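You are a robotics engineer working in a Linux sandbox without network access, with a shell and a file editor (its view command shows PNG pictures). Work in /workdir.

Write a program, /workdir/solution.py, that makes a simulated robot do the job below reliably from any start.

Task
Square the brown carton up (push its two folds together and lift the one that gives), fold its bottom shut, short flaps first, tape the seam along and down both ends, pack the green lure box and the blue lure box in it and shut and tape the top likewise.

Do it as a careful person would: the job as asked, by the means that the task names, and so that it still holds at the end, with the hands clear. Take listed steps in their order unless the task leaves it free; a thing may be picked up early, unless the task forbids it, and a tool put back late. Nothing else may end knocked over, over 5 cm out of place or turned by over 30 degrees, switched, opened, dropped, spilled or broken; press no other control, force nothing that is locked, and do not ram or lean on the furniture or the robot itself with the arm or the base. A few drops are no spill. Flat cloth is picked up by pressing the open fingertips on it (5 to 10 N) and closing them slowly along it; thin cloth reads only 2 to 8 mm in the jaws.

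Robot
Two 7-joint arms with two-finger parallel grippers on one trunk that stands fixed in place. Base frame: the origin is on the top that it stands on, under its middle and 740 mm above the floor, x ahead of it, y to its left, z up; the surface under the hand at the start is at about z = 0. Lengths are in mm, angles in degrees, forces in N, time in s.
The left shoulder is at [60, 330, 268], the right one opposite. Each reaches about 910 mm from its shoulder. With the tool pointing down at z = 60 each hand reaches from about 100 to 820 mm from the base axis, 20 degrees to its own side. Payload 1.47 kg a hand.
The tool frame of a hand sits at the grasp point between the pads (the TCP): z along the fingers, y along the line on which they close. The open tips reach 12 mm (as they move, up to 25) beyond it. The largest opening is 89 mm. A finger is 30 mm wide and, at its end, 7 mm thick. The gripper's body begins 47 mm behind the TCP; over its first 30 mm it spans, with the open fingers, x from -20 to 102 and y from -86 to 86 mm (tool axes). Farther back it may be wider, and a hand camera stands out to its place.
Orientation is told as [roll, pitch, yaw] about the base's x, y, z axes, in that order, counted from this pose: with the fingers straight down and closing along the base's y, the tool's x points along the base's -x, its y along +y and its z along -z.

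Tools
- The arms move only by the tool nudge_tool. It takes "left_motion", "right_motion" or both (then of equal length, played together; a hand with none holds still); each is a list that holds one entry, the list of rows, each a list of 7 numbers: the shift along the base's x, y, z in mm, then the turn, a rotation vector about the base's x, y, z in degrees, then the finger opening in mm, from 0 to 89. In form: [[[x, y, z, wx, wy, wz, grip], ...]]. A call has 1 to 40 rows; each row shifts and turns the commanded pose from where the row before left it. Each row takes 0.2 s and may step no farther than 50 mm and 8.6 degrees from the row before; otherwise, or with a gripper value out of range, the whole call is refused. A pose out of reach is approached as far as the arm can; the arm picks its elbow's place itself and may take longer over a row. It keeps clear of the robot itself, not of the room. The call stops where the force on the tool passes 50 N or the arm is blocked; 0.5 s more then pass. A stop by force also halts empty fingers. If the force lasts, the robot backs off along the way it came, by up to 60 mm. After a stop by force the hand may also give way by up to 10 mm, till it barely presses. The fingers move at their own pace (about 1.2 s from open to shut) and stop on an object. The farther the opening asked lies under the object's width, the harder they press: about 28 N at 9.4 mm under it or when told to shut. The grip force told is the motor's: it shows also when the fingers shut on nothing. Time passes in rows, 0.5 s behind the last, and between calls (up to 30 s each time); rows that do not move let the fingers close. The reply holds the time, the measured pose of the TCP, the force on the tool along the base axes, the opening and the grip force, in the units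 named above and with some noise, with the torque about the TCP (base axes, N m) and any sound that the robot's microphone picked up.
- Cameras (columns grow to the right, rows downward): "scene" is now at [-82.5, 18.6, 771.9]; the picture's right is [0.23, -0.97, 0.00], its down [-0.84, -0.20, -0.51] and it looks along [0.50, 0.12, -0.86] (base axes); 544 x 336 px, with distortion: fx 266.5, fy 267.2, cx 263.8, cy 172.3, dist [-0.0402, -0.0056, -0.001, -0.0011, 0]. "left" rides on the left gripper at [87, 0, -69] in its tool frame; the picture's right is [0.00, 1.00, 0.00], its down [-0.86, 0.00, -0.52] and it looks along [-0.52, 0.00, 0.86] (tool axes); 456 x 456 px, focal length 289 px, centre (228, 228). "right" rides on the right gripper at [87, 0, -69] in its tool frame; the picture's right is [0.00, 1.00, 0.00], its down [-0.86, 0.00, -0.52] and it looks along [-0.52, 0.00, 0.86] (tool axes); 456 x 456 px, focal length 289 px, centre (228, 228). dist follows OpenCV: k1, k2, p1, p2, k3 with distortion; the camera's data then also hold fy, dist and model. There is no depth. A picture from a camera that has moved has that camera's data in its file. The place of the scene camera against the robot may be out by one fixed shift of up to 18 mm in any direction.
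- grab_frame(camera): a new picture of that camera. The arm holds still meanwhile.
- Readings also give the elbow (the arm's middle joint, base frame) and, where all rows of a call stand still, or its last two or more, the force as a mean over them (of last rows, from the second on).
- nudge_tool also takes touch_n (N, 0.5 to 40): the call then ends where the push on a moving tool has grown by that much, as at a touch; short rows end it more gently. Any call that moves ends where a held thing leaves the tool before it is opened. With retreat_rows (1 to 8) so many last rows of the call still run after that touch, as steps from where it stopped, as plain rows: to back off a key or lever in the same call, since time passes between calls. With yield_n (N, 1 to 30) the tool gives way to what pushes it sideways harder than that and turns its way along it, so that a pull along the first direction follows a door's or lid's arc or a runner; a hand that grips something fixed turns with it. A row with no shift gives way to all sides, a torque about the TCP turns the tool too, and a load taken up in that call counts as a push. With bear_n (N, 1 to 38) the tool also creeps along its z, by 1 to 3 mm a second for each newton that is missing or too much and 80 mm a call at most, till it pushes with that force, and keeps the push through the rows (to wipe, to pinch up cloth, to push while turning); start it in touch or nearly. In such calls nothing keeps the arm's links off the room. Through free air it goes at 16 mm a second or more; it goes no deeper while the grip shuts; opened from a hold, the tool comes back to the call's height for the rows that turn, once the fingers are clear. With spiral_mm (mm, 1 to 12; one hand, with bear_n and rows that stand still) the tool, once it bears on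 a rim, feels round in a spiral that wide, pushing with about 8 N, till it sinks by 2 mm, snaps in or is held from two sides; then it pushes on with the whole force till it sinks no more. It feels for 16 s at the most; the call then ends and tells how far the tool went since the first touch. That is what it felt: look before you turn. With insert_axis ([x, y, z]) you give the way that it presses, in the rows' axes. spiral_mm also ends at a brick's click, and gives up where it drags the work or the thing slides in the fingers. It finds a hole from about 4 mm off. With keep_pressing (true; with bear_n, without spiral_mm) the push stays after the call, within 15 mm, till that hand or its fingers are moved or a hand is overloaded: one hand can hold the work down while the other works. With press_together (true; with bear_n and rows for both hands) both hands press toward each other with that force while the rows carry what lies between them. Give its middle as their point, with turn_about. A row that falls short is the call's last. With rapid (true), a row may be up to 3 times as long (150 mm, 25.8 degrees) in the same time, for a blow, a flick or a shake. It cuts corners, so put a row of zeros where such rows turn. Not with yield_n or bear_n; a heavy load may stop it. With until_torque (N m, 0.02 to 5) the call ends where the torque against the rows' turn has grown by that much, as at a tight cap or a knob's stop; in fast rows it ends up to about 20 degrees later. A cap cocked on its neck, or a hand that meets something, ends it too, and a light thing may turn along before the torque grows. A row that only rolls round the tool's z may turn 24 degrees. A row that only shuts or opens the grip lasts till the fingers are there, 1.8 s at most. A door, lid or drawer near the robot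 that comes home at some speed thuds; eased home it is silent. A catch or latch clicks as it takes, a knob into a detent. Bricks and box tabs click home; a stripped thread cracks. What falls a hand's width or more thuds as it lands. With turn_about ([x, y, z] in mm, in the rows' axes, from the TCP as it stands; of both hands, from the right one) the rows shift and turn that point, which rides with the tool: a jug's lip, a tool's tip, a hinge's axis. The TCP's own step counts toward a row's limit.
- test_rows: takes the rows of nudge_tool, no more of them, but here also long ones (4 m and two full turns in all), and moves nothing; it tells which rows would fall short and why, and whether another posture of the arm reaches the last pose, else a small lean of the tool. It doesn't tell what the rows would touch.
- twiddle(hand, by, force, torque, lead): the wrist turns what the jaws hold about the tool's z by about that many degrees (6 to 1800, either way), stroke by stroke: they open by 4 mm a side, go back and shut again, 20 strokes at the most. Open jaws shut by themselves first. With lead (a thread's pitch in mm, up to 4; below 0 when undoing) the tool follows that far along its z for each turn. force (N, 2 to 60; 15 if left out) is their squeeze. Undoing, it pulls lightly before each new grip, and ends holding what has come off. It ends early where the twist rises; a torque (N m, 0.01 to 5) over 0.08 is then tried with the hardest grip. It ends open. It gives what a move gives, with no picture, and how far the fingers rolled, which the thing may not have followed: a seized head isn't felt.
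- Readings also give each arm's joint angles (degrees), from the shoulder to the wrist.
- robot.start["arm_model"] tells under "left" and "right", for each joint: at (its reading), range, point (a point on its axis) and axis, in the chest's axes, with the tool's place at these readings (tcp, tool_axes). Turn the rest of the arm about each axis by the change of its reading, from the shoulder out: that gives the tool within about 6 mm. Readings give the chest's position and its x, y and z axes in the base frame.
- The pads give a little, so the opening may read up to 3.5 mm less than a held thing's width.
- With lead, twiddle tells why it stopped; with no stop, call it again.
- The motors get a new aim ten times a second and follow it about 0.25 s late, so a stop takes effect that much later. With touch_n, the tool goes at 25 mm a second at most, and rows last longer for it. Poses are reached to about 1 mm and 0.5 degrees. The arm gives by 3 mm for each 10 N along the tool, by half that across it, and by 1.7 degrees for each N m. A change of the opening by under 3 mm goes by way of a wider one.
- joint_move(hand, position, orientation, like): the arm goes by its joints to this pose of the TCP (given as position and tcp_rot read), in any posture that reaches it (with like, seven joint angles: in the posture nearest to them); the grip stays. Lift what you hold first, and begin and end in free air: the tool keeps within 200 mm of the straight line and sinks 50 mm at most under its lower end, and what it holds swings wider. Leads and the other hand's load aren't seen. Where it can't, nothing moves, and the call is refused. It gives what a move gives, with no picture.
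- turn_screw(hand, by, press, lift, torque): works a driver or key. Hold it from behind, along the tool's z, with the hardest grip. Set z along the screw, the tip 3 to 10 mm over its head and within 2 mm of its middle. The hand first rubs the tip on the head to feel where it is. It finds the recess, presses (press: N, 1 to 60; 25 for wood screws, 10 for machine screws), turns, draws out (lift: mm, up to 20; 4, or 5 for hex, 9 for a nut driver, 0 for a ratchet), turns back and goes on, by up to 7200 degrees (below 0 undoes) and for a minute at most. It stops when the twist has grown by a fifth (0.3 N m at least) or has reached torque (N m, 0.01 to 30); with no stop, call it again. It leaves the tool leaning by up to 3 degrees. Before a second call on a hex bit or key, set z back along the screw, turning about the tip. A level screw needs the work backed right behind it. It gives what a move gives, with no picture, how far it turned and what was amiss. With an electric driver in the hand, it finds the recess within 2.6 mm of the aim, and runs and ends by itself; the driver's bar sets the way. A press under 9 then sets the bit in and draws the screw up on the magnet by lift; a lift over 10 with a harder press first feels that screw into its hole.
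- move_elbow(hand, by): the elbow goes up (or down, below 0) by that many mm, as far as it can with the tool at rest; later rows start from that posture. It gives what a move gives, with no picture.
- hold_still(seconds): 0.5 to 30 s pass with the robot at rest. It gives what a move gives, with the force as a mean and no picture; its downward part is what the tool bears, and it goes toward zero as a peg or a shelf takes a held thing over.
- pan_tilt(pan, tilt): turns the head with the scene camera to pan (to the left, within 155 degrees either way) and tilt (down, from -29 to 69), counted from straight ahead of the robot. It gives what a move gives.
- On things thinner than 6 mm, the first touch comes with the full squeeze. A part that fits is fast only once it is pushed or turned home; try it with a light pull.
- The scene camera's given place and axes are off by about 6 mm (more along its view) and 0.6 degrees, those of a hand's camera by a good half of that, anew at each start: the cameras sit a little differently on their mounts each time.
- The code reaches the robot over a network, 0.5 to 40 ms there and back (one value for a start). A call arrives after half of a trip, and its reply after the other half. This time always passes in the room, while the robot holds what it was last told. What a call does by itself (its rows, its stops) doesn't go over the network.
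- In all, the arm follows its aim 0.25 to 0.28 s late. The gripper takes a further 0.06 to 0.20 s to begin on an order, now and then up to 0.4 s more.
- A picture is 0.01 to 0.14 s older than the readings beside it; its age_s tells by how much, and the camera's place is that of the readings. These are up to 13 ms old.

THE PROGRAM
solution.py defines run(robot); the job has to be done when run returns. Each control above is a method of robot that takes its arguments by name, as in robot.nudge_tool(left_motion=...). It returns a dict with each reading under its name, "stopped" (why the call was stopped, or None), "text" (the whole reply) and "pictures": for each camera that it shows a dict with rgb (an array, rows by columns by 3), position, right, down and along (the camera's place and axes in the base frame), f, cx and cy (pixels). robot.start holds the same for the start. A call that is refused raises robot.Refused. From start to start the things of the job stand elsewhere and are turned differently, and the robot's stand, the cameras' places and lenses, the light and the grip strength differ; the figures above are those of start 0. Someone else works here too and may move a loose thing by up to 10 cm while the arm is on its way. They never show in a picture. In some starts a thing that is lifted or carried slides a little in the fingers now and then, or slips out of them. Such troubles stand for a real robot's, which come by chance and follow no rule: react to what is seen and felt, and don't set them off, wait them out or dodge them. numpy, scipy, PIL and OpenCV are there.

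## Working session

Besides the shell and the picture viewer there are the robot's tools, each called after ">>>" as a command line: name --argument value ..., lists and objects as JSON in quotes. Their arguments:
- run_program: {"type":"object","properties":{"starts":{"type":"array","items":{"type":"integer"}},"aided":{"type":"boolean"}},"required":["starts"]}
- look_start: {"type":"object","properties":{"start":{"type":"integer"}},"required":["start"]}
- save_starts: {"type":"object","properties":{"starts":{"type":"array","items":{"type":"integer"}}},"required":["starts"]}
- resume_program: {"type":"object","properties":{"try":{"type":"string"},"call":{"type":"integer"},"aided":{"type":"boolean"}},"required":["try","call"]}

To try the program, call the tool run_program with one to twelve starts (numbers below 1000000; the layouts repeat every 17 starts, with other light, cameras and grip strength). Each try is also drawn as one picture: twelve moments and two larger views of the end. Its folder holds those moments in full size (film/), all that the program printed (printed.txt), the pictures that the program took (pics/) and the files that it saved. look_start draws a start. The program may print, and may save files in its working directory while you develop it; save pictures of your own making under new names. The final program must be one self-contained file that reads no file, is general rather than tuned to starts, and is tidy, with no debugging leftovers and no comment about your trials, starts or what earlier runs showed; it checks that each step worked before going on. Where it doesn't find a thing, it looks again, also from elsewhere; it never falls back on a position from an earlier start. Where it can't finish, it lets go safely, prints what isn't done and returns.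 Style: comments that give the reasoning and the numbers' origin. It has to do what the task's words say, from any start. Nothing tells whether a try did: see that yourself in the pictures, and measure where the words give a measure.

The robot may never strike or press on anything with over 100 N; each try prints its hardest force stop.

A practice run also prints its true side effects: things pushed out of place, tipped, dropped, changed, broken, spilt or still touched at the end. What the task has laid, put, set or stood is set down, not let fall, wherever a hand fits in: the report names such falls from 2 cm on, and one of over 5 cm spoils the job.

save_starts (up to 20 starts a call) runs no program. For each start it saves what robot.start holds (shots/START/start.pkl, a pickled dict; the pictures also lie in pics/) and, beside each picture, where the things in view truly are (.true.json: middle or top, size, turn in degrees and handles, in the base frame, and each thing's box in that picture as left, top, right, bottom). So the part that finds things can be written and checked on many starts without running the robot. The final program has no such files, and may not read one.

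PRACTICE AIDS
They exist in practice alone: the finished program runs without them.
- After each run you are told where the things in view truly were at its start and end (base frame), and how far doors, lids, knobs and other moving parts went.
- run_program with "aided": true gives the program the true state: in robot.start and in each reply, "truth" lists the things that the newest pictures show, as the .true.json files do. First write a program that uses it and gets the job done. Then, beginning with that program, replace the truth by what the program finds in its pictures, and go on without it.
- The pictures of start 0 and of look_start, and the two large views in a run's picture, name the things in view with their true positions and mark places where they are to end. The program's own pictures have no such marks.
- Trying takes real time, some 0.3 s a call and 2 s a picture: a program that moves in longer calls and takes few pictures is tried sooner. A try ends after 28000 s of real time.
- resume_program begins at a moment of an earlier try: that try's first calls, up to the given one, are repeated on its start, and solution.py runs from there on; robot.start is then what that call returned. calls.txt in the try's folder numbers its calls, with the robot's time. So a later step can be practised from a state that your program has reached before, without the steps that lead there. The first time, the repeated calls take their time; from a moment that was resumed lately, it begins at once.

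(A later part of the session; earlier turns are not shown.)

```bash
cd /workdir; cat src/a_geom.py
```

```text
"""Square up a flat carton, tape its bottom, pack two lure boxes and tape its top.

Lengths are in mm, angles in degrees and forces in N, all in the robot's base frame.
A pose is a pair (TCP, matrix whose columns are the tool's axes).
"""
import contextlib
import itertools
import re

import cv2
import numpy as np
from scipy.spatial.transform import Rotation

X, Y, Z = np.eye(3)
LEFT, RIGHT = HANDS = ('left', 'right')
SIDE = {LEFT: 1, RIGHT: -1}
OTHER = {LEFT: RIGHT, RIGHT: LEFT}
TOOL_DOWN = np.diag([-1., 1., -1.])       # the attitude that roll, pitch and yaw count from

# The carton, as measured with the hand cameras.
LONG, SHORT, CARD = 220., 150., 4.        # inside lengths of its walls; thickness of the card
FLAP = 76.                                # from a flap's crease to its edge
LONG_CREASE, SHORT_CREASE = 43.3, 39.3    # the flaps' creases, from the middle of the walls
HALF_OPEN = LONG_CREASE + FLAP            # height of that middle when it stands on open flaps
HALF_SHUT = LONG_CREASE + CARD / 2        # and when it stands on shut ones
END = LONG / 2 + CARD                     # from the middle to the outside of an end wall
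FLAT = LONG + SHORT                       # from fold to fold while it is flat
# How far the upper flaps (the short ones, the far one, the near one) are folded in at each stage.
OPEN, SHORT_IN, AJAR, SHUT = (0, 0, 0), (80, 0, 0), (87, 45, 45), (90, 90, 90)
LURE_BOX = np.array([165., 50., 32.])
LURE_ON_SIDE = LURE_BOX[[0, 2, 1]]
LURES = ('green', 'blue')

# The tape gun lies on its side. Its axes: a from handle to roller, c up, b = c x a; the origin is
# on the bench under the middle of its outline.
ROLL_AT, ROLL_RADIUS, HUB_RADIUS, ROLL_TOP = np.array([37., 10., 0.]), 56., 38., 54.
KNOB_RADIUS = 14.                         # it stands 4 mm proud of the hub, over the centre of mass
ROLLER_AT, ROLLER_RADIUS = np.array([141., -50., 29.]), 12.5
HANDLE_AT, HANDLE_SIZE = np.array([-88., -17., 29.]), np.array([126., 22., 30.])
TAPE_RUN = np.array([[84., 40., 0.], [132., -42., 0.]])       # from the roll to the roller
GUN_PLATE = np.array([[-38., -30., 0.], [-38., 24., 0.], [70., 24., 0.], [150., -42., 0.], [143., -60., 0.]])
GUN_BALLS = [(141, -50, 29, 28), (100, -30, 29, 35), (34, 10, 29, 62), (-70, -17, 29, 20),
             (-110, -17, 29, 20), (-145, -17, 29, 20)]     # middles and radii that cover it
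GUN_GRASP = np.array([-51., -17., 31.5])  # as near to the roll as the fingers fit
# The fingers slant along the handle, so that the wrist is above the gun while taping. At 47 degrees
# the handle's end meets the palm, which keeps the gun's weight from turning it any farther.
GUN_SLANT = 45.5
GUN_END = np.array([-130., -17., 29.])    # pinched here, the handle's end swings past the palm
# How it can come to rest, as (slope, roll): on its plate, upside down, on roll and roller, on roll and
# handle; and roughly so on its back, or leaning on something.
RESTING = [(0, 0), (-4, 180), (48, -90), (-21, -90)]
LEANING = [(0, 90), (35, -45), (35, -135), (15, 0), (15, 180)]

# Places chosen so that both arms reach all that they must with room to spare.
SQUARING_FOLD = np.array([320., 105., 0.])    # the flat carton's left fold
DRAG_AT = 130.                                # from there to the fingers that slide it
WORK_PLACE = np.array([300., -35., 0.])       # the standing carton, its long side along y


class Trouble(Exception):
    """A step did not do what it should."""


def vec(*values):
    return np.array(values, float)


def unit(v):
    return np.asarray(v, float) / np.linalg.norm(v)


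def cos(angle):
    return np.cos(np.radians(angle))


def sin(angle):
    return np.sin(np.radians(angle))


def wrap(angle, period=360):
    return (angle + period / 2) % period - period / 2


def heading(yaw):
    return vec(cos(yaw), sin(yaw), 0)


def yaw_of(v):
    return np.degrees(np.arctan2(v[1], v[0]))


def level(point, z=0.):
    return vec(point[0], point[1], z)


def rot(axis, angle):
    return cv2.Rodrigues(unit(axis) * np.radians(angle))[0]


def turn_between(start, end):
    return Rotation.from_matrix(end @ start.T).as_rotvec(degrees=True)


def attitude(along, camera):
    """Tool axes with the fingers along one direction and the camera toward another."""
    z = unit(along)
    x = unit(camera - z * (camera @ z))
    return np.column_stack([x, np.cross(z, x), z])


def upright(camera, lean=0.):
    """Fingers down; the wrist leans toward the camera's side, or away from it when below 0."""
    return attitude(-Z * cos(lean) - camera * sin(lean), camera)


def looking_down(place, side):
    """The pose that puts the hand's camera at a place, looking straight down, on that side of the fingers."""
    axes = upright(side, -31.2)
    return place - axes @ vec(87, 0, -69), axes


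def gun_axes(forward):
    return np.column_stack([forward, np.cross(Z, forward), Z])


def gun_attitude(yaw, slope, roll):
    """The gun's axes with its nose sloping down, rolled about its handle."""
    return rot(Z, yaw) @ rot(Y, slope) @ rot(X, roll)


def gun_in_hand(slant, grasp):
    """The gun's origin and axes in the frame of the tool that holds it so."""
    axes = upright(X, -slant).T
    return -axes @ grasp, axes


def tip_length(opening):
    """How far the tips reach beyond the TCP: 12.2 when open, and they swing on 55 mm links."""
    return 12.2 + np.sqrt(55 ** 2 - (35.5 - (89 - opening) / 2) ** 2) - 42.


def on_tips(point, axes, opening=0.):
    """The pose that puts the fingertips' leading edge at a point below them. Tips are 30 wide."""
    edge = -15 * np.clip(axes[2, 0] / sin(3), -1, 1)
    return point - axes @ vec(edge, 0, tip_length(opening)), axes


def shifted(pose, by):
    return pose[0] + by, pose[1]


def backed_off(pose, distance):
    return shifted(pose, -pose[1][:, 2] * distance)


def swung(pose, pivot, turn):
    return pivot + turn @ (pose[0] - pivot), turn @ pose[1]


def steps_between(start, end, step, turn):
    shift, angle = np.linalg.norm(end[0] - start[0]), np.linalg.norm(turn_between(start[1], end[1]))
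    return max(1, int(np.ceil(max(shift / step, angle / turn) - 1e-6)))


def blend(start, end, count):
    """So many evenly spaced poses, the last of which is the end."""
    turn = np.radians(turn_between(start[1], end[1]))
    return [(start[0] + (end[0] - start[0]) * t, cv2.Rodrigues(turn * t)[0] @ start[1])
            for t in np.arange(1, count + 1) / count]


def block_distance(points, block):
    """Distance of points from a block (middle, axes, half sizes); below 0 inside it."""
    middle, axes, half = block
    beyond = np.abs((points - middle) @ axes) - half
    return np.linalg.norm(np.maximum(beyond, 0), axis=-1) + np.minimum(beyond.max(axis=-1), 0)


def block_corners(block):
    middle, axes, half = block
    return middle + (np.array(list(itertools.product((-1, 1), repeat=3))) * half) @ axes.T


def block_between(low, high):
    return (vec(*low) + high) / 2, np.eye(3), (vec(*high) - low) / 2


class Carton:
    """The standing carton: its middle on the bench, its long direction (to the left), its waist's height."""

    def __init__(self, middle, along, waist, skew=0., flaps=OPEN):
        self.middle, self.along, self.waist, self.skew, self.flaps = level(middle), unit(level(along)), waist, skew, flaps
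        self.ahead = np.cross(self.along, Z)
        self.across = rot(Z, -skew) @ self.ahead       # the way its end walls run
        self.top = waist + HALF_SHUT

    def in_place(self):
        return np.linalg.norm(self.middle - WORK_PLACE) < 25 and self.along @ Y > cos(8)

    def at(self, ahead, along, height):
        return self.middle + self.ahead * ahead + self.along * along + Z * height

    def block(self):
        top = self.top + FLAP * cos(min(self.flaps))
        return self.at(0, 0, top / 2), np.column_stack([self.ahead, self.along, Z]), vec(SHORT / 2 + CARD, END, top / 2)

    def on_flap(self, outward, axes, angle, radius, opening=0., aside=0.):
        """The pose in which the fingertips touch an upper flap from outside, folded in by an angle.

        radius counts from the crease to the tips' inner edge, which keeps its place on the card and so does
        not drag the carton. aside counts along the crease (to the left on a long flap, ahead on a short one)."""
        if abs(outward @ self.along) > .5:
            crease = self.at(aside, 0, self.waist + SHORT_CREASE) + outward * (LONG + CARD) / 2
        else:
            crease = self.at(0, aside, self.waist + LONG_CREASE) + outward * (SHORT + CARD) / 2
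        up, out = Z * cos(angle) - outward * sin(angle), Z * sin(angle) + outward * cos(angle)
        tips = np.array([axes @ vec(x, y * (7 + opening / 2), tip_length(opening)) for x in (-15, 15) for y in (-1, 1)])
        tcp = crease + up * radius - axes @ vec(-15 * np.sign(axes[:, 0] @ outward), 0, tip_length(opening))
        return tcp + out * (CARD / 2 - ((tcp + tips - crease) @ out).min()), axes


def lure_block(middle, along):
    return level(middle, max(middle[2], LURE_BOX[2] / 2)), np.column_stack([along, np.cross(Z, along), Z]), LURE_BOX / 2


def flat_block(fold, across):
    """The flat carton from the middle of its left fold and the direction from its right fold to that."""
    return (level(fold - across * FLAT / 2, 6), np.column_stack([np.cross(across, Z), across, Z]),
            vec(HALF_OPEN, FLAT / 2, 6))


def rim(block):
    """Points round a lying block's outline, 10 mm over the bench."""
    t = np.linspace(-1, 1, 13)
    square = np.vstack([np.column_stack([t, 0 * t + side, 0 * t]) for side in (-1, 1)])
    points = block[0] + (np.vstack([square, square[:, [1, 0, 2]]]) * block[2]) @ block[1].T
    return points * vec(1, 1, 0) + Z * 10


def gap_between(one, other):
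    return min(block_distance(rim(one), other).min(), block_distance(level(other[0], 10), one))
```

```bash
cd /workdir; cat src/b_arm.py
```

```text
# ---------------------------------------------------------------------------------------------
# Arms and room
# ---------------------------------------------------------------------------------------------

# What the arms keep out of, measured with the head camera and widened to hold wherever it stands.
SOCKS = [block_between((380, 250, 0), (500, 440, 60)), block_between((365, -900, 0), (500, -615, 62))]
SHELF = block_between((485, -900, 630), (900, 900, 665))
LEAFLET = vec(620, -170, 75), rot(Y, 36), vec(100, 270, 165)
ROOM = SOCKS + [SHELF] + [block_between(*corners) for corners in (
    ((-900, -900, -200), (900, 900, 0)),        # the bench
    ((-900, -900, 0), (900, -685, 1200)),       # the wall on the right
    ((500, 30, 0), (900, 480, 70)),             # the baskets
    ((500, -900, 0), (900, -400, 125)),
    ((-100, -45, 0), (20, 45, 130)))]           # the foot of the head's mast
ROOM += [LEAFLET, (vec(-58, 0, 400), rot(Y, -4), vec(36, 32, 420))]     # and the mast itself

# Balls (link, share of its length, sideways offset, radius) that cover the upper arm and the forearm's two parts.
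# The robot's own guard keeps 20 mm farther off the shoulder than its housing reaches.
ARM_BALLS = np.array([[0, 0, -20, 70], [0, 0, 62, 74], [0, .4, 55, 62], [0, .5, 0, 52], [0, .75, 0, 52], [0, 1, 0, 52],
                      [1, 0, -76, 52], [1, .7, -58, 50], [1, 0, 0, 52], [1, 1, 0, 50],
                      [2, .3, 0, 45], [2, .5, -45, 32], [2, .75, -60, 30], [2, 1, -45, 42], [2, 1, 25, 45]])
# Balls (x, y, z in the tool's axes, radius) that cover the wrist, the gripper and its camera.
HAND_BALLS = np.array([[0, 0, -260, 48], [0, 0, -215, 48], [0, 0, -170, 48], [0, 0, -130, 48],
                       [0, 0, -90, 42], [0, 45, -75, 35], [0, -45, -75, 35], [85, 0, -80, 27],
                       [-40, 0, -105, 25]], float)
FINGER_BALLS = np.array([[0, 30, -5, 27], [0, -30, -5, 27]], float)
NO_LOAD = np.empty((0, 4))
# Joint angles that keep each arm out of the other's way and of the head camera's view of the work.
REST = {LEFT: vec(36, -58, -35, 133, -29, 98, 10), RIGHT: vec(15, -38, -30, 126, -17, 87, -8)}
LEAST_MARGIN = -3.     # the balls and blocks are all a little too large
HOLD_FORCE = 25.       # at a friction of 0.3, enough to hold the carton against the tape gun's push


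class Arm:
    """One arm's kinematics, for many postures (rows of seven angles) at once."""

    def __init__(self, model, chest, side):
        self.zero = np.radians(model['at'])
        self.low, self.high = np.array(model['range'], float).T
        self.axes = np.array([unit(axis) for axis in model['axis']])
        self.cross = np.array([np.cross(np.eye(3), axis) for axis in self.axes])
        points = np.vstack([model['point'], model['tcp']]) + chest
        self.base, self.links = points[0], np.diff(points, axis=0)
        u, _, v = np.linalg.svd(np.array(model['tool_axes'], float).T)
        self.tool = u @ v
        self.to_bend = -230 * np.sign(self.links[3] @ self.axes[4])     # the forearm is cranked
        straight = self.forward(np.zeros((1, 7)))[3][0]
        self.sideways = -side * np.sign(straight[1::2] @ straight[1])   # the left arm's angles are mirrored
        # Postures to search from: elbow up and forearm ahead.
        self.seeds = np.random.RandomState(0).uniform([-70, -50, -80, 70, -70, 30, -170],
                                                      [90, 40, 80, 160, 70, 110, 170], (48, 7))

    def forward(self, postures):
        """TCP, tool axes, and a point on each joint with its axis."""
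        angles = (np.radians(postures) - self.zero)[..., None, None]
        turns = np.eye(3) + np.sin(angles) * self.cross + (1 - np.cos(angles)) * (self.cross @ self.cross)
        for joint in range(1, 7):
            turns[:, joint] = turns[:, joint - 1] @ turns[:, joint]
        points = self.base + np.cumsum(np.einsum('nkij,kj->nki', turns, self.links), axis=1)
        joints = np.concatenate([np.broadcast_to(self.base, (len(points), 1, 3)), points[:, :6]], axis=1)
        return points[:, 6], turns[:, 6] @ self.tool, joints, np.einsum('nkij,kj->nki', turns, self.axes)

    def solve(self, pose, postures, rounds):
        """Least change of the postures that reaches a pose, as the arm's own control moves it."""
        for _ in range(rounds):
            tcp, tool, joints, axes = self.forward(postures)
            turn = Rotation.from_matrix(pose[1] @ tool.transpose(0, 2, 1)).as_rotvec()
            miss = np.hstack([pose[0] - tcp, 200 * turn])       # a radian counts as 200 mm
            error = np.linalg.norm(miss, axis=1)
            miss *= (80 / np.maximum(error, 80))[:, None]
            jacobian = np.concatenate([np.cross(axes, tcp[:, None] - joints), 200 * axes], axis=2)
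            damped = np.linalg.solve(jacobian.transpose(0, 2, 1) @ jacobian + 60 * np.eye(6), miss[..., None])
            postures = np.clip(postures + np.degrees(jacobian @ damped)[..., 0], self.low, self.high)
        return postures, error

    def balls(self, postures, extra=None):
        """Middles and radii of balls that cover the arm from the shoulder to the hand."""
        tcp, tool, joints, axes = self.forward(postures)
        bend = joints[:, 4] + axes[:, 4] * self.to_bend
        starts = np.stack([joints[:, 1], joints[:, 3], bend], axis=1)
        ends = np.stack([joints[:, 2], bend, joints[:, 4]], axis=1)
        link = ARM_BALLS[:, 0].astype(int)
        middles = (starts[:, link] + (ends - starts)[:, link] * ARM_BALLS[:, 1:2]
                   + (axes[:, 1::2] * self.sideways[:, None])[:, link] * ARM_BALLS[:, 2:3])
        hand = HAND_BALLS if extra is None else np.vstack([HAND_BALLS, extra])
        middles = np.concatenate([middles, tcp[:, None] + hand[:, :3] @ tool.transpose(0, 2, 1)], axis=1)
        return middles, np.r_[ARM_BALLS[:, 3], hand[:, 3]]

    def clearance(self, postures, blocks, balls=None, extra=None):
        """The least gap to some blocks and balls, to the robot's two pedestals and to its own shoulder."""
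        middles, radii = self.balls(postures, extra)
        gap = np.min([block_distance(middles, block) for block in blocks], axis=0)
        fore = np.count_nonzero(ARM_BALLS[:, 0] < 2) + 2        # only what lies beyond can meet its own arm
        for side, first in ((1, fore), (-1, 0)):
            nearest = np.clip(middles * Z, 0, 270) + level(self.base * vec(1, side, 1))
            gap[:, first:] = np.minimum(gap, np.linalg.norm(middles - nearest, axis=2) - 62)[:, first:]
        own = np.linalg.norm(middles[:, fore:, None] - middles[:, None, :3], axis=3) - 58
        gap[:, fore:] = np.minimum(gap[:, fore:], own.min(axis=2))
        gap[:, :2] = 999        # the shoulder only turns on the spot
        if balls is not None:
            away = np.linalg.norm(middles[:, :, None] - balls[0], axis=3) - balls[1]
            gap = np.minimum(gap, away.min(axis=2))
        return (gap - radii).min(axis=1)

    def postures_for(self, poses, present, balls=None, blocks=()):
        """Postures at the first pose from which the arm can run through the rest, and their margins."""
        starts, error = self.solve(poses[0], np.vstack([present, self.seeds]), 45)
        starts = starts[(error < .5) & (starts[:, 5] > -10) & (np.abs(starts[:, [2, 4]]) < 125).all(axis=1)]
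        postures, margin = starts, np.full(len(starts), 999.)
        path = [poses[0]] + [pose for a, b in zip(poses, poses[1:])
                             for pose in blend(a, b, steps_between(a, b, 35, 10))]
        for pose in path if len(starts) else ():
            before = postures
            postures, error = self.solve(pose, postures, 4)
            to_limit = np.minimum(postures - self.low, self.high - postures).min(axis=1)
            jump = np.abs(postures - before).max(axis=1)        # large near a singular posture
            # A degree to a joint's end counts as 3 mm of room.
            margin = np.min([margin, 3 * to_limit, 110 - 2.5 * jump, np.where(error < 2, 999, -999),
                             self.clearance(postures, ROOM + list(blocks), balls)], axis=0)
        return starts, margin

    def route_margin(self, start, ends, blocks, balls, extra):
        """Room along the joints' straight way to each end posture; its very ends count for less."""
        t = np.linspace(0, 1, 15)[1:]
        way = (start + (ends - start)[:, None] * t[:, None]).reshape(-1, 7)
        gap = self.clearance(way, blocks, balls, extra).reshape(len(ends), -1)
        here = self.clearance(start[None], blocks, balls, extra)
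        grace = np.maximum(20 - here, 0) * (1 - t) ** 2 + np.maximum(20 - gap[:, -1:], 0) * t ** 2
        # joint_move refuses ways that stray 200 mm from the straight line or sink by 50 mm.
        tcp = self.forward(way)[0].reshape(len(ends), -1, 3)
        first, last = self.forward(start[None])[0][0], tcp[:, -1:]
        line = last - first
        along = np.clip(((tcp - first) * line).sum(axis=2) / ((line ** 2).sum(axis=2) + 1e-6), 0, 1)
        stray = np.linalg.norm(tcp - first - along[..., None] * line, axis=2)
        sink = np.minimum(first[2], last[..., 2]) - tcp[..., 2]
        return np.min([gap + grace, 195 - stray, 3 * (48 - sink)], axis=0).min(axis=1)


def rows_through(poses, opening):
    return [[*map(float, b[0] - a[0]), *map(float, turn_between(a[1], b[1])), float(opening)]
            for a, b in zip(poses, poses[1:])]


class Rig:
    """The robot's controls, with the commanded poses kept and the replies checked."""

    def __init__(self, robot):
        self.robot, self.last = robot, dict(robot.start)
        chest = vec(*self.last['chest position'])
        self.arm = {hand: Arm(self.last['arm_model'][hand], chest, SIDE[hand]) for hand in HANDS}
        self.pose = {hand: self.measured(hand) for hand in HANDS}
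        self.opening = {hand: min(self.width(hand), 89.) for hand in HANDS}
        self.load = {hand: NO_LOAD for hand in HANDS}               # balls round what a hand holds
        self.things = {}                                            # blocks round what lies about
        self.sounds = []

    def measured(self, hand):
        turn = Rotation.from_euler('xyz', self.last[hand + '_tcp_rot'], degrees=True)
        return vec(*self.last[hand + '_position']), turn.as_matrix() @ TOOL_DOWN

    def force(self, hand):
        return vec(*self.last[hand + '_wrist_force'])

    def width(self, hand):
        return self.last[hand + '_width']

    def holds(self, hand):
        return self.opening[hand] == 0 and self.width(hand) > 1.5 and self.last[hand + '_grip_force'] > 5

    def posture(self, hand):
        return vec(*self.last[hand + '_joint angles'])

    def balls(self, hand):
        middles, radii = self.arm[hand].balls(self.posture(hand)[None], np.vstack([FINGER_BALLS, self.load[hand]]))
        return middles[0], radii

    def call(self, control, **arguments):
        reply = getattr(self.robot, control)(**arguments)
        self.last.update(reply)
        for heard in re.findall(r'^heard: (.*)$', reply['text'], re.M):
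            self.sounds += heard.split(', ')
        return reply

    def wait(self, seconds):
        self.call('hold_still', seconds=seconds)

    def move(self, paths, step=40., grip=None, settle=0, **options):
        """Run hands through equally long lists of poses. Tells whether a touch ended the move.

        grip gives new openings; settle adds rows at rest, over which the force is averaged."""
        self.opening.update(grip or {})
        ways = {hand: [self.pose[hand]] for hand in paths}
        for ends in zip(*paths.values()):
            count = max(steps_between(way[-1], end, step, 8.) for way, end in zip(ways.values(), ends))
            for way, end in zip(ways.values(), ends):
                way += blend(way[-1], end, count)
        ways = {hand: way[1:] + way[-1:] * settle for hand, way in ways.items()}
        while any(ways.values()):
            motions = {hand + '_motion': [rows_through([self.pose[hand]] + way[:40], self.opening[hand])]
                       for hand, way in ways.items()}
            reply = self.call('nudge_tool', **motions, **options)
            stop, short = reply['stopped'], 'out of reach' in reply['text']
            if not stop and not short:
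                self.pose.update({hand: way[:40][-1] for hand, way in ways.items()})
                ways = {hand: way[40:] for hand, way in ways.items()}
                continue
            self.pose.update({hand: self.measured(hand) for hand in (HANDS if stop else paths)})
            if stop and 'as was asked' in stop:
                return True
            slipped = re.search(r'row (\d+) \((left|right) hand\): the held thing left', stop or '')
            if slipped and not len(self.load[slipped[2]]):
                # A flap that slid out from between empty fingers is no loss: go on from that row.
                rest = {hand: way[min(int(slipped[1]), len(way) - 1):] for hand, way in ways.items()}
                return self.move(rest, step, **options)
            raise Trouble(stop or 'a pose is out of reach')
        self.check_loads()
        return False

    def check_loads(self):
        for hand in HANDS:
            if len(self.load[hand]) and not self.holds(hand):
                raise Trouble(f'what the {hand} hand held has slipped out')

    def go(self, hand, *poses, grip=None, **options):
        return self.move({hand: list(poses)}, grip=None if grip is None else {hand: grip}, **options)

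    def shift(self, hand, by, **options):
        return self.go(hand, shifted(self.pose[hand], by), **options)

    def set_grip(self, **openings):
        self.move({hand: [self.pose[hand]] for hand in openings}, grip=openings)

    def press(self, hand, direction, force, stiffness, most, free=np.zeros(3)):
        """Advance by small steps till the hand pushes with a force; free is what it reads in the air.

        Unlike a stop by touch, this leaves the other hand's push as it is. Tells the way gone."""
        gone = 0.
        for _ in range(20):
            missing = force + (self.force(hand) - free) @ direction
            if abs(missing) < 1 + .1 * force:
                return gone
            step = float(np.clip(missing / stiffness, -6, 6))
            gone += step
            if abs(gone) > most:
                break
            self.shift(hand, direction * step, step=3, settle=3)
        raise Trouble(f'the {hand} hand finds nothing firm to press on')

    def hold_down(self, hand, most):
        """Bear on the carton. The arm yields sideways as it does, at 2 N a mm; that push is taken out
        again, for it would use up the carton's friction on the bench."""
        self.press(hand, -Z, HOLD_FORCE, 3, most)
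        self.shift(hand, level(self.force(hand)) / 2, settle=2)

    def margin(self, hand, poses, blocks=()):
        """The best margin with which a hand could run through these poses."""
        return self.arm[hand].postures_for(poses, self.posture(hand), self.balls(OTHER[hand]), blocks)[1].max(initial=-999)

    def reaches(self, hand, poses):
        """The robot's own word on whether a hand can run through these poses from where it is."""
        rows = rows_through([self.pose[hand], *poses], self.opening[hand])
        return 'every row is in reach' in self.robot.test_rows(**{hand + '_motion': [rows]})['text']

    def travel(self, hand, poses, mind_other=True):
        """Go through free air to the first pose, in a posture that suits the others as well."""
        other = self.balls(OTHER[hand]) if mind_other else None
        ends, margins = self.arm[hand].postures_for(poses, self.posture(hand), other)
        if margins.max(initial=-999) < LEAST_MARGIN:
            raise Trouble(f'the {hand} hand cannot reach {np.round(poses[0][0])}')
        good = margins >= min(margins.max() - 8, 30)
        self.assume(hand, ends[good], margins[good])

    def travel_best(self, hand, ways, blocks):
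        """Travel to the start of the way that leaves most room, the earlier the better. Tells which that is."""
        margins = [min(self.margin(hand, way, blocks), 20) for way in ways]
        if max(margins, default=-999) < LEAST_MARGIN:
            raise Trouble(f'the {hand} hand has no room')
        self.travel(hand, ways[np.argmax(margins)])
        return np.argmax(margins)

    def rest(self, *hands):
        for hand in hands:
            if np.abs(self.posture(hand) - REST[hand]).max() > 6:
                self.assume(hand, REST[hand][None])

    def assume(self, hand, ends, margins=0):
        """Move by the joints, clear of everything, into the best of some postures."""
        arm, other = self.arm[hand], self.balls(OTHER[hand])
        blocks, extra = ROOM + list(self.things.values()), np.vstack([FINGER_BALLS, self.load[hand]])
        chance = np.random.RandomState(1)
        for refusals in range(8):
            start = self.posture(hand)
            rooms = arm.route_margin(start, ends, blocks, other, extra)
            pick = (3 * np.minimum(rooms, 25) + .5 * np.minimum(margins, 50) - .06 * np.abs(ends - start).sum(axis=1)).argmax()
            end, room = ends[pick], -999 if refusals % 2 else rooms[pick]
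            route = [end]
            if room < 12:
                # Go round by way of a posture between the two with the hand raised or drawn in.
                between = (start + end) / 2
                vias = between + chance.uniform(-1, 1, (150, 7)) * vec(35, 30, 30, 30, 30, 30, 40) * (1 + refusals / 6)
                vias = np.clip(vias, arm.low + 10, arm.high - 10)
                rooms = np.min([arm.clearance(vias, blocks, other, extra)] + [
                    arm.route_margin(posture, vias, blocks, other, extra) for posture in (start, end)], axis=0)
                pick = (np.minimum(rooms, 30) - .02 * np.abs(vias - between).sum(axis=1)).argmax()
                if rooms[pick] > room:
                    room, route = rooms[pick], [vias[pick], end]
            if room >= LEAST_MARGIN and all(self.joint_move(hand, posture) for posture in route):
                return
        raise Trouble(f'the {hand} hand has no free way')

    def joint_move(self, hand, posture):
        """Tells whether the robot's own guard let the arm go."""
        tcp, tool = [part[0] for part in self.arm[hand].forward(posture[None])[:2]]
        angles = Rotation.from_matrix(tool @ TOOL_DOWN.T).as_euler('xyz', degrees=True)
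        try:
            reply = self.call('joint_move', hand=hand, position=tcp.tolist(), orientation=angles.tolist(), like=posture.tolist())
        except self.robot.Refused:
            return False
        self.pose.update({each: self.measured(each) for each in (HANDS if reply['stopped'] else [hand])})
        if reply['stopped']:
            raise Trouble(reply['stopped'])
        self.check_loads()
        return True
```

```bash
cd /workdir; sed -n 1,420p src/d_job.py
```

```text
# ---------------------------------------------------------------------------------------------
# The job
# ---------------------------------------------------------------------------------------------

OVERVIEW = vec(220, -80, 500)                    # from here a hand's camera sees the flat carton wherever it lies
GUN_STATION = vec(270, -510, 0), heading(13)     # where the gun is easy to pick up
TURNING_PLACE = vec(305, -435, 0)                # round here its handle can swing clear of everything

# The bench that the carton and the hands round it need; the second block is under the left camera
# while that hand leans back from the rising wall.
WORK_AREA = [block_between((70, -330, 0), (470, 20, 60)), block_between((190, 20, 0), (470, 135, 60)),
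             block_between((285, 135, 0), (355, 270, 60))]
LEFT_FOOT = block_between((-100, 270, 0), (120, 395, 200))      # where the left arm stands
BEYOND_BENCH = block_between((-900, FREE_BENCH[1][1], 0), (900, 900, 200))

ATTEMPTS = 7
TOP_FORCE, END_FORCE = 7.5, 6.6      # tape takes from 4 N on; on an end wall, over 6 lever the jaws open
GUN_LIFT = vec(20, 10, 170)      # steeply, for the roller points at a basket
# How far down the ends the roller runs. With the tape's free end that makes a good 50, as the leaflet shows.
LEFT_TAIL, RIGHT_TAIL = 46., 36.
ROLLER_OUT = END + ROLLER_RADIUS
# The gun's way back over the carton, as stations: along the seam, above the top, rise of the handle.
TO_LEFT_END = [(-100, 60, 45), (END, 45, 60), (ROLLER_OUT + 20, 10, 82), (ROLLER_OUT + 10, -LEFT_TAIL, 92)]
# Balls round the fingertips and knuckles of jaws that are 80 open.
OPEN_JAWS = np.array([[x, side * y, z, radius] for side in (1, -1)
                      for x, y, z, radius in ((-9, 44, 5, 6), (9, 44, 5, 6), (0, 50, -25, 16), (0, 62, -60, 22))])


class Job:
    def __init__(self, robot):
        self.rig = Rig(robot)
        self.eyes = Eyes(self.rig)
        self.gun_home = None        # where the gun was found
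        self.gun_in_hand = None     # its origin and axes in the right tool's frame
        self.strip_laid = False     # from when a strip has reached its end till it has been looked at
        self.put_back = None        # how to be rid of what a hand is carrying
        self.loose = list(LURES)    # the lure boxes that are not packed yet
        self.over_carton = set()    # and those that have been lifted to be packed
        self.doubted = np.zeros(3)  # where a lure box seemed not to be held by its middle

    def let_go(self):
        """Put down what is being carried, and bring the hands up and away from whatever they touch."""
        rig = self.rig
        rig.wait(1.5)       # fingers that have lost their hold may still be closing, and catch the thing again
        put_back, self.put_back = self.put_back, None
        if put_back:
            try:
                put_back()
            except Trouble:
                self.put_back = put_back if any(map(rig.holds, HANDS)) else None
                if self.put_back:
                    raise
        for hand in HANDS:
            rig.load[hand] = NO_LOAD
            if rig.holds(hand):
                rig.set_grip(**{hand: min(rig.width(hand) + 7, 89)})
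        for hand in sorted(HANDS, key=lambda hand: -rig.pose[hand][0][2]):
            rise = 280 - rig.pose[hand][0][2]
            if rise > 0:
                with contextlib.suppress(Trouble):      # as high as it goes will do
                    rig.go(hand, backed_off(rig.pose[hand], 15), shifted(backed_off(rig.pose[hand], 15), Z * rise), step=25)
        rig.rest(*sorted(HANDS, key=lambda hand: SIDE[hand] * rig.pose[hand][0][1], reverse=True))

    def recover(self):
        for _ in range(3):
            try:
                return self.let_go()
            except (Trouble, self.rig.robot.Refused) as trouble:
                print(f'Could not get the hands clear: {trouble}.')

    def give_up(self):
        """What could not be taken back is set down where it is."""
        def set_down():
            for hand in filter(self.rig.holds, HANDS):
                with contextlib.suppress(Trouble):
                    self.rig.shift(hand, -Z * self.rig.pose[hand][0][2], step=5, touch_n=5)

        if self.put_back:
            self.put_back = set_down
            self.recover()

    def tare(self, hand):
        """What a hand reads in free air, with whatever it holds."""
        self.rig.go(hand, self.rig.pose[hand], settle=6)
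        return self.rig.force(hand)

    def survey(self):
        rig = self.rig
        rig.call('pan_tilt', pan=0, tilt=62)
        for hand in HANDS:
            # A hand may begin behind the leaflet or close under the shelf. At a height of 298 it passes between the two.
            (middles, radii), (tcp, axes) = rig.balls(hand), rig.pose[hand]
            if min((block_distance(middles, block) - radii).min() for block in (SHELF, LEAFLET)) < 25:
                rig.go(hand, (level(tcp, 298), axes), (vec(400, tcp[1], 298), axes), step=20)
        rig.things['unseen'] = block_between((*FREE_BENCH[0], 0), (*FREE_BENCH[1], 60))      # they may lie anywhere
        rig.rest(*HANDS)
        del rig.things['unseen']
        self.gun_home = self.eyes.gun()
        for name in LURES:
            self.eyes.lure(name)
        self.eyes.calibrate(OVERVIEW, [-X])

    def slide(self, options, obstacles=(), force=8):
        """Draw something flat over the bench under the two open fingertips. Of some options
        (hand, lean, poses) the most upright one is taken that leaves the arm enough room."""
        rig = self.rig
        for hand, _, poses in sorted(options, key=lambda option: abs(option[1]) / 10 - min(rig.margin(
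                option[0], [shifted(option[2][0], Z * 110)] + option[2], obstacles), 20)):
            rig.travel(hand, [shifted(poses[0], Z * 110)] + poses)
            if rig.reaches(hand, poses):
                break
            rig.rest(hand)
        else:
            raise Trouble('no hand can slide it')
        rig.go(hand, shifted(poses[0], Z * 10), grip=89)
        if not rig.go(hand, shifted(poses[0], -Z * 14), step=3, touch_n=3):
            raise Trouble('the fingers met nothing to slide')
        rig.go(hand, *[(level(tcp, rig.pose[hand][0][2]), axes) for tcp, axes in poses[1:]], step=15, bear_n=force)
        rig.pose[hand] = rig.measured(hand)
        rig.shift(hand, Z * 120)
        rig.rest(hand)

    def drag(self, top, goal, along, turn, force=8):
        """Where the jaws cannot get at a thing, the fingertips draw it away by its top, turning it on the way."""
        self.slide([(hand, lean, [on_tips(top + level(goal - top) * t, upright(rot(Z, turn * t + side) @ unit(along), lean), 89)
                                  for t in np.linspace(0, 1, 6)])
                    for hand in HANDS for side in (90, -90) for lean in (5, 20, 35, -20, -35)], [self.rig.things['carton']], force)

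    # ----- the lure boxes -----

    @staticmethod
    def on_lure(middle, camera, lean):
        """The pose that holds a lure box across its width, with the pads 18 mm down its sides.

        A hand that must lean away from something also holds the box farther toward that end."""
        return middle - camera * 2.2 * lean + Z * (20 + .1 * lean), upright(camera, -lean)

    def lure_way(self, place, camera, end, lean, height):
        grasp = self.on_lure(place, camera, lean)
        away = level(grasp[0] - self.rig.arm[LEFT].base)        # it rises slantwise, off the left shoulder
        away *= max(215 / np.linalg.norm(away) - 1, 0) / 190
        return [shifted(grasp, (Z + away) * 120), grasp, shifted(grasp, (Z + away) * height), shifted(end, Z * height), end]

    def plan_lure(self, name, goals, height, leans):
        """How best to take a lure box to one of some goals (middle, camera direction).

        Tells the merit, the hand, the camera's direction on taking it, the lean and the last pose."""
        rig = self.rig
        middle, along = self.eyes.lure(name)
        others = [block for other, block in rig.things.items() if other != name]
        best = None
        for lean, hand, camera in itertools.product(leans, HANDS, (along, -along)):
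            for goal in goals:
                way = self.lure_way(middle, camera, self.on_lure(*goal, lean), lean, height)
                jaws = way[1][0] + OPEN_JAWS[:, :3] @ way[1][1].T
                margin = min(rig.margin(hand, way[:2], [rig.things['carton']]), 30,
                             *(3 * (block_distance(jaws, block) - OPEN_JAWS[:, 3]).min() for block in others))
                if best is not None and margin - .3 * lean < best[0]:
                    break
                merit = min(rig.margin(hand, way), margin) - .3 * lean - .03 * np.linalg.norm(turn_between(way[0][1], way[-1][1]))
                if best is None or merit > best[0]:
                    best = merit, hand, camera, lean, way[-1]
            if best[0] > 22:
                break
        return best

    def grasp_lure(self, name, plan, height):
        """Look again from just above a lure box and take hold of it. Tells the way on from there."""
        rig = self.rig
        _, hand, camera, lean, end = plan
        rig.set_grip(**{hand: 80})
        rig.travel(hand, self.lure_way(rig.things[name][0], camera, end, lean, height))
        seen = self.eyes.lure_below(hand, rig.things[name], (80, 40))
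        way = seen and self.lure_way(seen[0], seen[1] * np.sign(seen[1] @ camera), end, lean, height)
        if not way or not rig.reaches(hand, way):
            raise Trouble(f'the {name} lure box is not where it was')
        rig.things[name] = lure_block(*seen)
        rig.go(hand, shifted(way[1], Z * 45))
        if rig.go(hand, way[1], step=5, touch_n=6):
            raise Trouble(f'the fingers landed on something beside the {name} lure box')
        rig.set_grip(**{hand: 0})
        if abs(rig.width(hand) - LURE_ON_SIDE[1]) < 4:
            self.lay_flat(name, hand)
            raise Trouble(f'the {name} lure box had to be laid flat first')
        if abs(rig.width(hand) - LURE_BOX[1]) > 5:
            raise Trouble(f'the {name} lure box is not in the fingers')
        # If it has been moved along itself since the look, it would not go into the carton. Such a doubt
        # is settled if the next look finds it in the same place.
        if not (lean or np.linalg.norm(seen[0] - self.doubted) < 10 or self.eyes.lure_centred(hand)):
            self.doubted = seen[0]
            raise Trouble(f'the {name} lure box is not held by its middle')
        return way

    def lay_flat(self, name, hand):
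        """The jaws have found a lure box on its side. One fingertip presses on its top, 8 mm from the
        edge, and rolls it past its balance at 33 degrees, toward where there is most room."""
        rig = self.rig
        raised, (middle, axes, _) = shifted(rig.pose[hand], Z * 50), rig.things[name]
        side = max((raised[1][:, 1], -raised[1][:, 1]), key=lambda side: min(
            gap_between(lure_block(middle + side * 41, axes[:, 0]), block) for block in [BEYOND_BENCH, *self.neighbours(name)]))
        rig.set_grip(**{hand: 60})
        rig.go(hand, raised, shifted(raised, -side * 22), step=20)
        if not rig.shift(hand, -Z * 25, step=2, touch_n=4):
            raise Trouble(f'the finger did not meet the {name} lure box')
        spoke = Z * LURE_ON_SIDE[2] - side * 8
        rig.go(hand, *[shifted(rig.pose[hand], rot(np.cross(Z, side), angle) @ spoke - spoke - Z * 2) for angle in range(0, 46, 5)])

    def carry_lure(self, name, plan, height, opening):
        rig, hand = self.rig, plan[1]
        _, grasp, lifted, above, end = self.grasp_lure(name, plan, height)

        def lower(pose):
            """Tells whether it got all the way down. A box that hangs aslant touches early, and is pressed level."""
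            if not (rig.go(hand, shifted(pose, Z * 25), step=5, touch_n=8) or rig.go(hand, shifted(pose, -Z * 20), step=2.5, touch_n=3)):
                raise Trouble('the lure box found no ground')
            if 8 < rig.pose[hand][0][2] - pose[0][2] < 40:
                rig.go(hand, pose, step=2.5, touch_n=8)
            return rig.pose[hand][0][2] < pose[0][2] + 18      # it cannot have slid farther in the pads

        def release(opening):
            self.put_back, rig.load[hand] = None, NO_LOAD
            rig.set_grip(**{hand: opening})
            rig.shift(hand, Z * max(height, 110), step=25)

        def put_back():
            if rig.holds(hand):     # it may hang askew by now, so it goes back higher than it came
                high = shifted(lifted, Z * 60)
                rig.go(hand, (level(rig.pose[hand][0], high[0][2]), rig.pose[hand][1]), high, lifted, step=30)
                lower(grasp)
                release(75)

        del rig.things[name]
        rig.load[hand], self.put_back = np.array([[x, 0, 20, 30] for x in (-60, 0, 60)]), put_back
        rig.go(hand, lifted, step=30)
        rig.go(hand, above, step=30)
        if not lower(end):
            raise Trouble('the lure box has landed on something')
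        release(opening)
        return hand

    def neighbours(self, name):
        """What a lure box must be laid clear of."""
        return [block for other, block in self.rig.things.items() if other != name] + [LEFT_FOOT] + SOCKS + ROOM[-3:]

    def parking_place(self, name, sweep, gap):
        """The nearest place on the left where a lure box is out of the carton's way by some gap."""
        here, others = self.rig.things[name], self.neighbours(name)
        places = [lure_block(vec(x, y, 0), heading(yaw))
                  for x in range(70, 311, 15) for y in range(60, 361, 15) for yaw in (0, 30, 60, 90, 120, 150)]
        # Within 215 of the left arm's foot a box is hard to take up again.
        places.sort(key=lambda place: np.linalg.norm(place[0] - here[0]) + 60 * (1 - abs(place[1][:, 0] @ here[1][:, 0]))
                    + 6 * max(215 - np.linalg.norm(level(place[0] - self.rig.arm[LEFT].base)), 0))
        for place in places:
            if (rim(place)[:, 1].max() < 385 and all(gap_between(place, block) > gap for block in (*WORK_AREA, *sweep))
                    and all(gap_between(place, block) > 28 for block in others)):
                return place[0], place[1][:, 0]
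        raise Trouble(f'there is no room to set the {name} lure box aside')

    def set_aside(self, name, sweep=(), gap=14):
        goal, along = self.parking_place(name, sweep, gap)
        plan = self.plan_lure(name, [(goal, along), (goal, -along)], 42, (0, 14, 26))
        if plan[0] > -5:
            self.rig.rest(self.carry_lure(name, plan, 42, 75))
        else:
            middle, axes, _ = self.rig.things[name]
            self.drag(level(middle, LURE_BOX[2]), goal, axes[:, 0], wrap(yaw_of(along) - yaw_of(axes[:, 0]), 180))

    def make_room(self, sweep=()):
        """Set aside the lure boxes that lie where the carton is worked on, or on the blocks that it will sweep."""
        rig = self.rig
        for gap in (14, 14, 22, 30, 30):       # the head camera may see a box nearer than it is
            for name in self.loose:
                self.eyes.lure(name)
            in_the_way = [name for name in self.loose if min(gap_between(rig.things[name], block) for block in (*WORK_AREA, *sweep)) < 0]
            if not in_the_way:
                return
            self.set_aside(max(in_the_way, key=lambda name: rig.things[name][0][1]), sweep, gap)
        raise Trouble('the lure boxes stay in the way')

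    # ----- squaring the carton up -----

    def drag_way(self, fold, across, count):
        """Places (left fold, direction) that the flat carton passes on its way to be squared.

        It turns about the fingers, and keeps back where a corner would swing into the leaflet."""
        turn = wrap(90 - yaw_of(across))
        start, end = fold - across * DRAG_AT, SQUARING_FOLD - Y * DRAG_AT
        way = []
        for t in np.linspace(0, 1, count + 1):
            direction = rot(Z, turn * t) @ across
            fold_now = start + (end - start) * t + direction * DRAG_AT
            beyond = rim(flat_block(fold_now, direction))[:, 0].max() - SQUARING_FOLD[0] - HALF_OPEN
            way.append((fold_now - X * max(beyond, 0) * (t > 0), direction))
        return way

    def place_flat(self):
        """Slide the flat carton to where both hands can work on its folds."""
        rig = self.rig
        twist = before = 0.
        for _ in range(5):
            self.make_room([flat_block(*place) for place in self.drag_way(*self.eyes.lying()[:2], 10)])
            fold, across, _ = self.eyes.lying()
            turn = wrap(90 - yaw_of(across))
            if np.linalg.norm(fold - SQUARING_FOLD) < 12 and abs(turn) < 3:
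                return fold, across
            # The fingertips slip round on the card. So they turn farther, by what the last slide showed.
            followed = np.clip((before - turn) / twist, .4, 1) if abs(twist) > 5 else 1
            twist, before = np.clip(turn / followed, -max(abs(turn), 60), max(abs(turn), 60)), turn
            self.slide([(LEFT, lean, [
                on_tips(place - direction * DRAG_AT + Z * 13, upright(rot(Z, twist * step / 10) @ across * sign, lean * sign), 89)
                for step, (place, direction) in enumerate(self.drag_way(fold, across, 10))])
                for sign in (-1, 1) for lean in (0, 15, 30)])
        raise Trouble('the flat carton does not slide into place')

    def aim_camera(self):
        """Set the head camera finely at the work place: from two opposite sides, the hand camera's own error cancels."""
        fold, across = self.place_flat()
        self.eyes.calibrate(level(fold - across * FLAT / 2, 380), [X, -X])

    def square_up(self):
        """The left fingers stop the left fold; the right ones push the other, which gives, and lift it."""
        rig = self.rig
        if self.eyes.lying(opened=True)[2] > 30:
            return
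        fold, across = self.place_flat()

        def edge_at(point, axes):
            return point - axes @ vec(-15, 0, tip_length(0)), axes

        def lifted(angle):
            """The right fold swings about the crease 150 away; the fingers stay pressed into it by the bite."""
            bite = np.interp(angle, (2, 6, 14, 30, 80, 110), (19, 19, 9, 5, 5, 0))
            radius = np.interp(angle, (80, 120), (SHORT, SHORT - 15))
            return across * (bite - radius * cos(angle) - CARD * sin(angle)) + Z * radius * sin(angle)

        def swing(*angles):
            rig.go(RIGHT, *[shifted(touch, across * 19 + lifted(angle) - lifted(2)) for angle in np.hstack(angles)])

        stop = edge_at(fold + Z * 2, upright(across, 2))
        leant = [edge_at(fold + Z * (1 + 30 * sin(lean)), upright(across, lean)) for lean in range(6, 27, 4)]
        pusher = edge_at(fold - across * FLAT + Z, upright(-across, -3))
        rig.set_grip(left=0, right=0)
        before = {LEFT: shifted(stop, across * 12), RIGHT: shifted(pusher, -across * 12)}
        rig.travel(LEFT, [shifted(before[LEFT], Z * 130), stop] + leant)
        rig.travel(RIGHT, [shifted(before[RIGHT], Z * 130), pusher] + [
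            shifted(pusher, lifted(angle) - lifted(0)) for angle in (30, 60, 98)], mind_other=False)
        rig.move({hand: [shifted(before[hand], Z * 9)] for hand in HANDS}, step=25)
        rig.move({hand: [before[hand]] for hand in HANDS}, step=1.5)      # the tips may graze the bench
        rig.go(LEFT, stop, step=5)
        if not rig.shift(RIGHT, across * 30, step=3, touch_n=8):
            raise Trouble('the fingers did not meet the folds')
        touch = rig.pose[RIGHT]
        rig.shift(RIGHT, across * 19, step=3)
        swing(np.linspace(3, 8, 7), np.linspace(10.5, 55, 17))
        rig.go(LEFT, *leant)       # the left wall is coming up where the hand was
        swing(np.linspace(58, 98, 15))
        rig.wait(30)               # creases that are held past square spring back less
        swing(np.linspace(95, 30, 23))
        rig.move({RIGHT: [shifted(rig.pose[RIGHT], (Z - across) * 30), shifted(rig.pose[RIGHT], Z * 170 - across * 50)],
                  LEFT: [shifted(rig.pose[LEFT], (Z + across) * 30), (fold + across * 60 + Z * 200, upright(across))]})
        rig.rest(RIGHT, LEFT)
        if self.eyes.lying(opened=True)[2] < 30:
            raise Trouble('the carton did not open')

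    def stand_up(self):
        """Take the opened carton by a bottom flap and stand it bottom up."""
        rig = self.rig
        if self.eyes.stands():
            return
        self.make_room()
        fold, across, opened = self.eyes.lying(opened=True)
        ahead = np.cross(across, Z)
        crease = fold + (across + Z) * CARD / 2
        # The hand comes down at 59 degrees onto the flap's end, so that it is still above the carton
        # after a quarter turn. Its body cannot lean with the wall by more than 32 degrees.
        square = attitude(ahead * cos(59) - Z * sin(59), Z)
        square_at = crease - ahead * (HALF_OPEN - 2) + Z * 100
        pinch = swung((square_at, square), crease, rot(ahead, 90 - opened))[0], rot(ahead, min(90 - opened, 32)) @ square
        righted = [swung((square_at, square), crease, rot(ahead, lean)) for lean in np.linspace(min(90 - opened, 32), 0, 6)]
        middle, aim = crease - across * (LONG + CARD) / 2 + Z * (SHORT + CARD) / 2, vec(250, WORK_PLACE[1], 0)
        turned = []
        for t in np.linspace(0, 1, 13):
            place = level(middle + (aim - middle) * t, np.interp(t, (0, .5, 1), (115, 200, 200)))
            turn = rot(Z, wrap(90 - yaw_of(across)) * t) @ rot(across, 90 * t)
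            turned.append((place + turn @ (square_at - middle), turn @ square))
        # Hanging from one flap, the carton droops by 6 degrees.
        hanging = swung(turned[-1], turned[-1][0] - Z * 80, rot(X, -5.8))
        hanging = level(hanging[0], 2 * HALF_OPEN + 22), hanging[1]
        # It comes down behind the top flap's edge, more steeply so that its wrist keeps off the head's mast.
        before = pinch[0] - ahead * 33 + Z * 12, rot(pinch[1][:, 1], -12) @ pinch[1]
        above = shifted(before, across * 20 + Z * 75)
        rig.set_grip(left=65)
        rig.travel(LEFT, [above, before, pinch] + righted + turned + [hanging])
        rig.go(LEFT, before)
        rig.go(LEFT, pinch, step=15)
        rig.set_grip(left=0)
        if not 2 < rig.width(LEFT) < 12:
            raise Trouble('the flap is not in the fingers')

        def set_down():
            if rig.holds(LEFT) and not rig.shift(LEFT, -Z * 220, step=4, touch_n=2):
                raise Trouble('the carton found no ground')

        rig.load[LEFT], self.put_back = np.array([[0, 0, 0, 20]]), set_down
        rig.go(LEFT, *righted, *turned, hanging)
        set_down()
        rig.load[LEFT], self.put_back = NO_LOAD, None
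        rig.set_grip(left=50)
        rig.shift(LEFT, vec(20, 0, 100))
        rig.things['carton'] = Carton(aim, Y, HALF_OPEN).block()
        rig.rest(LEFT)
        if not self.eyes.stands():
            raise Trouble('the carton does not stand')

    def set_square(self):
        """The carton still stands as a rhomboid: shear it past square by its end flaps till it stays."""
        beyond = 40.        # creases that are held for 20 s spring back by about so much
        for _ in range(4):
            carton = self.eyes.standing(HALF_OPEN, OPEN, skews=SKEWS)
```

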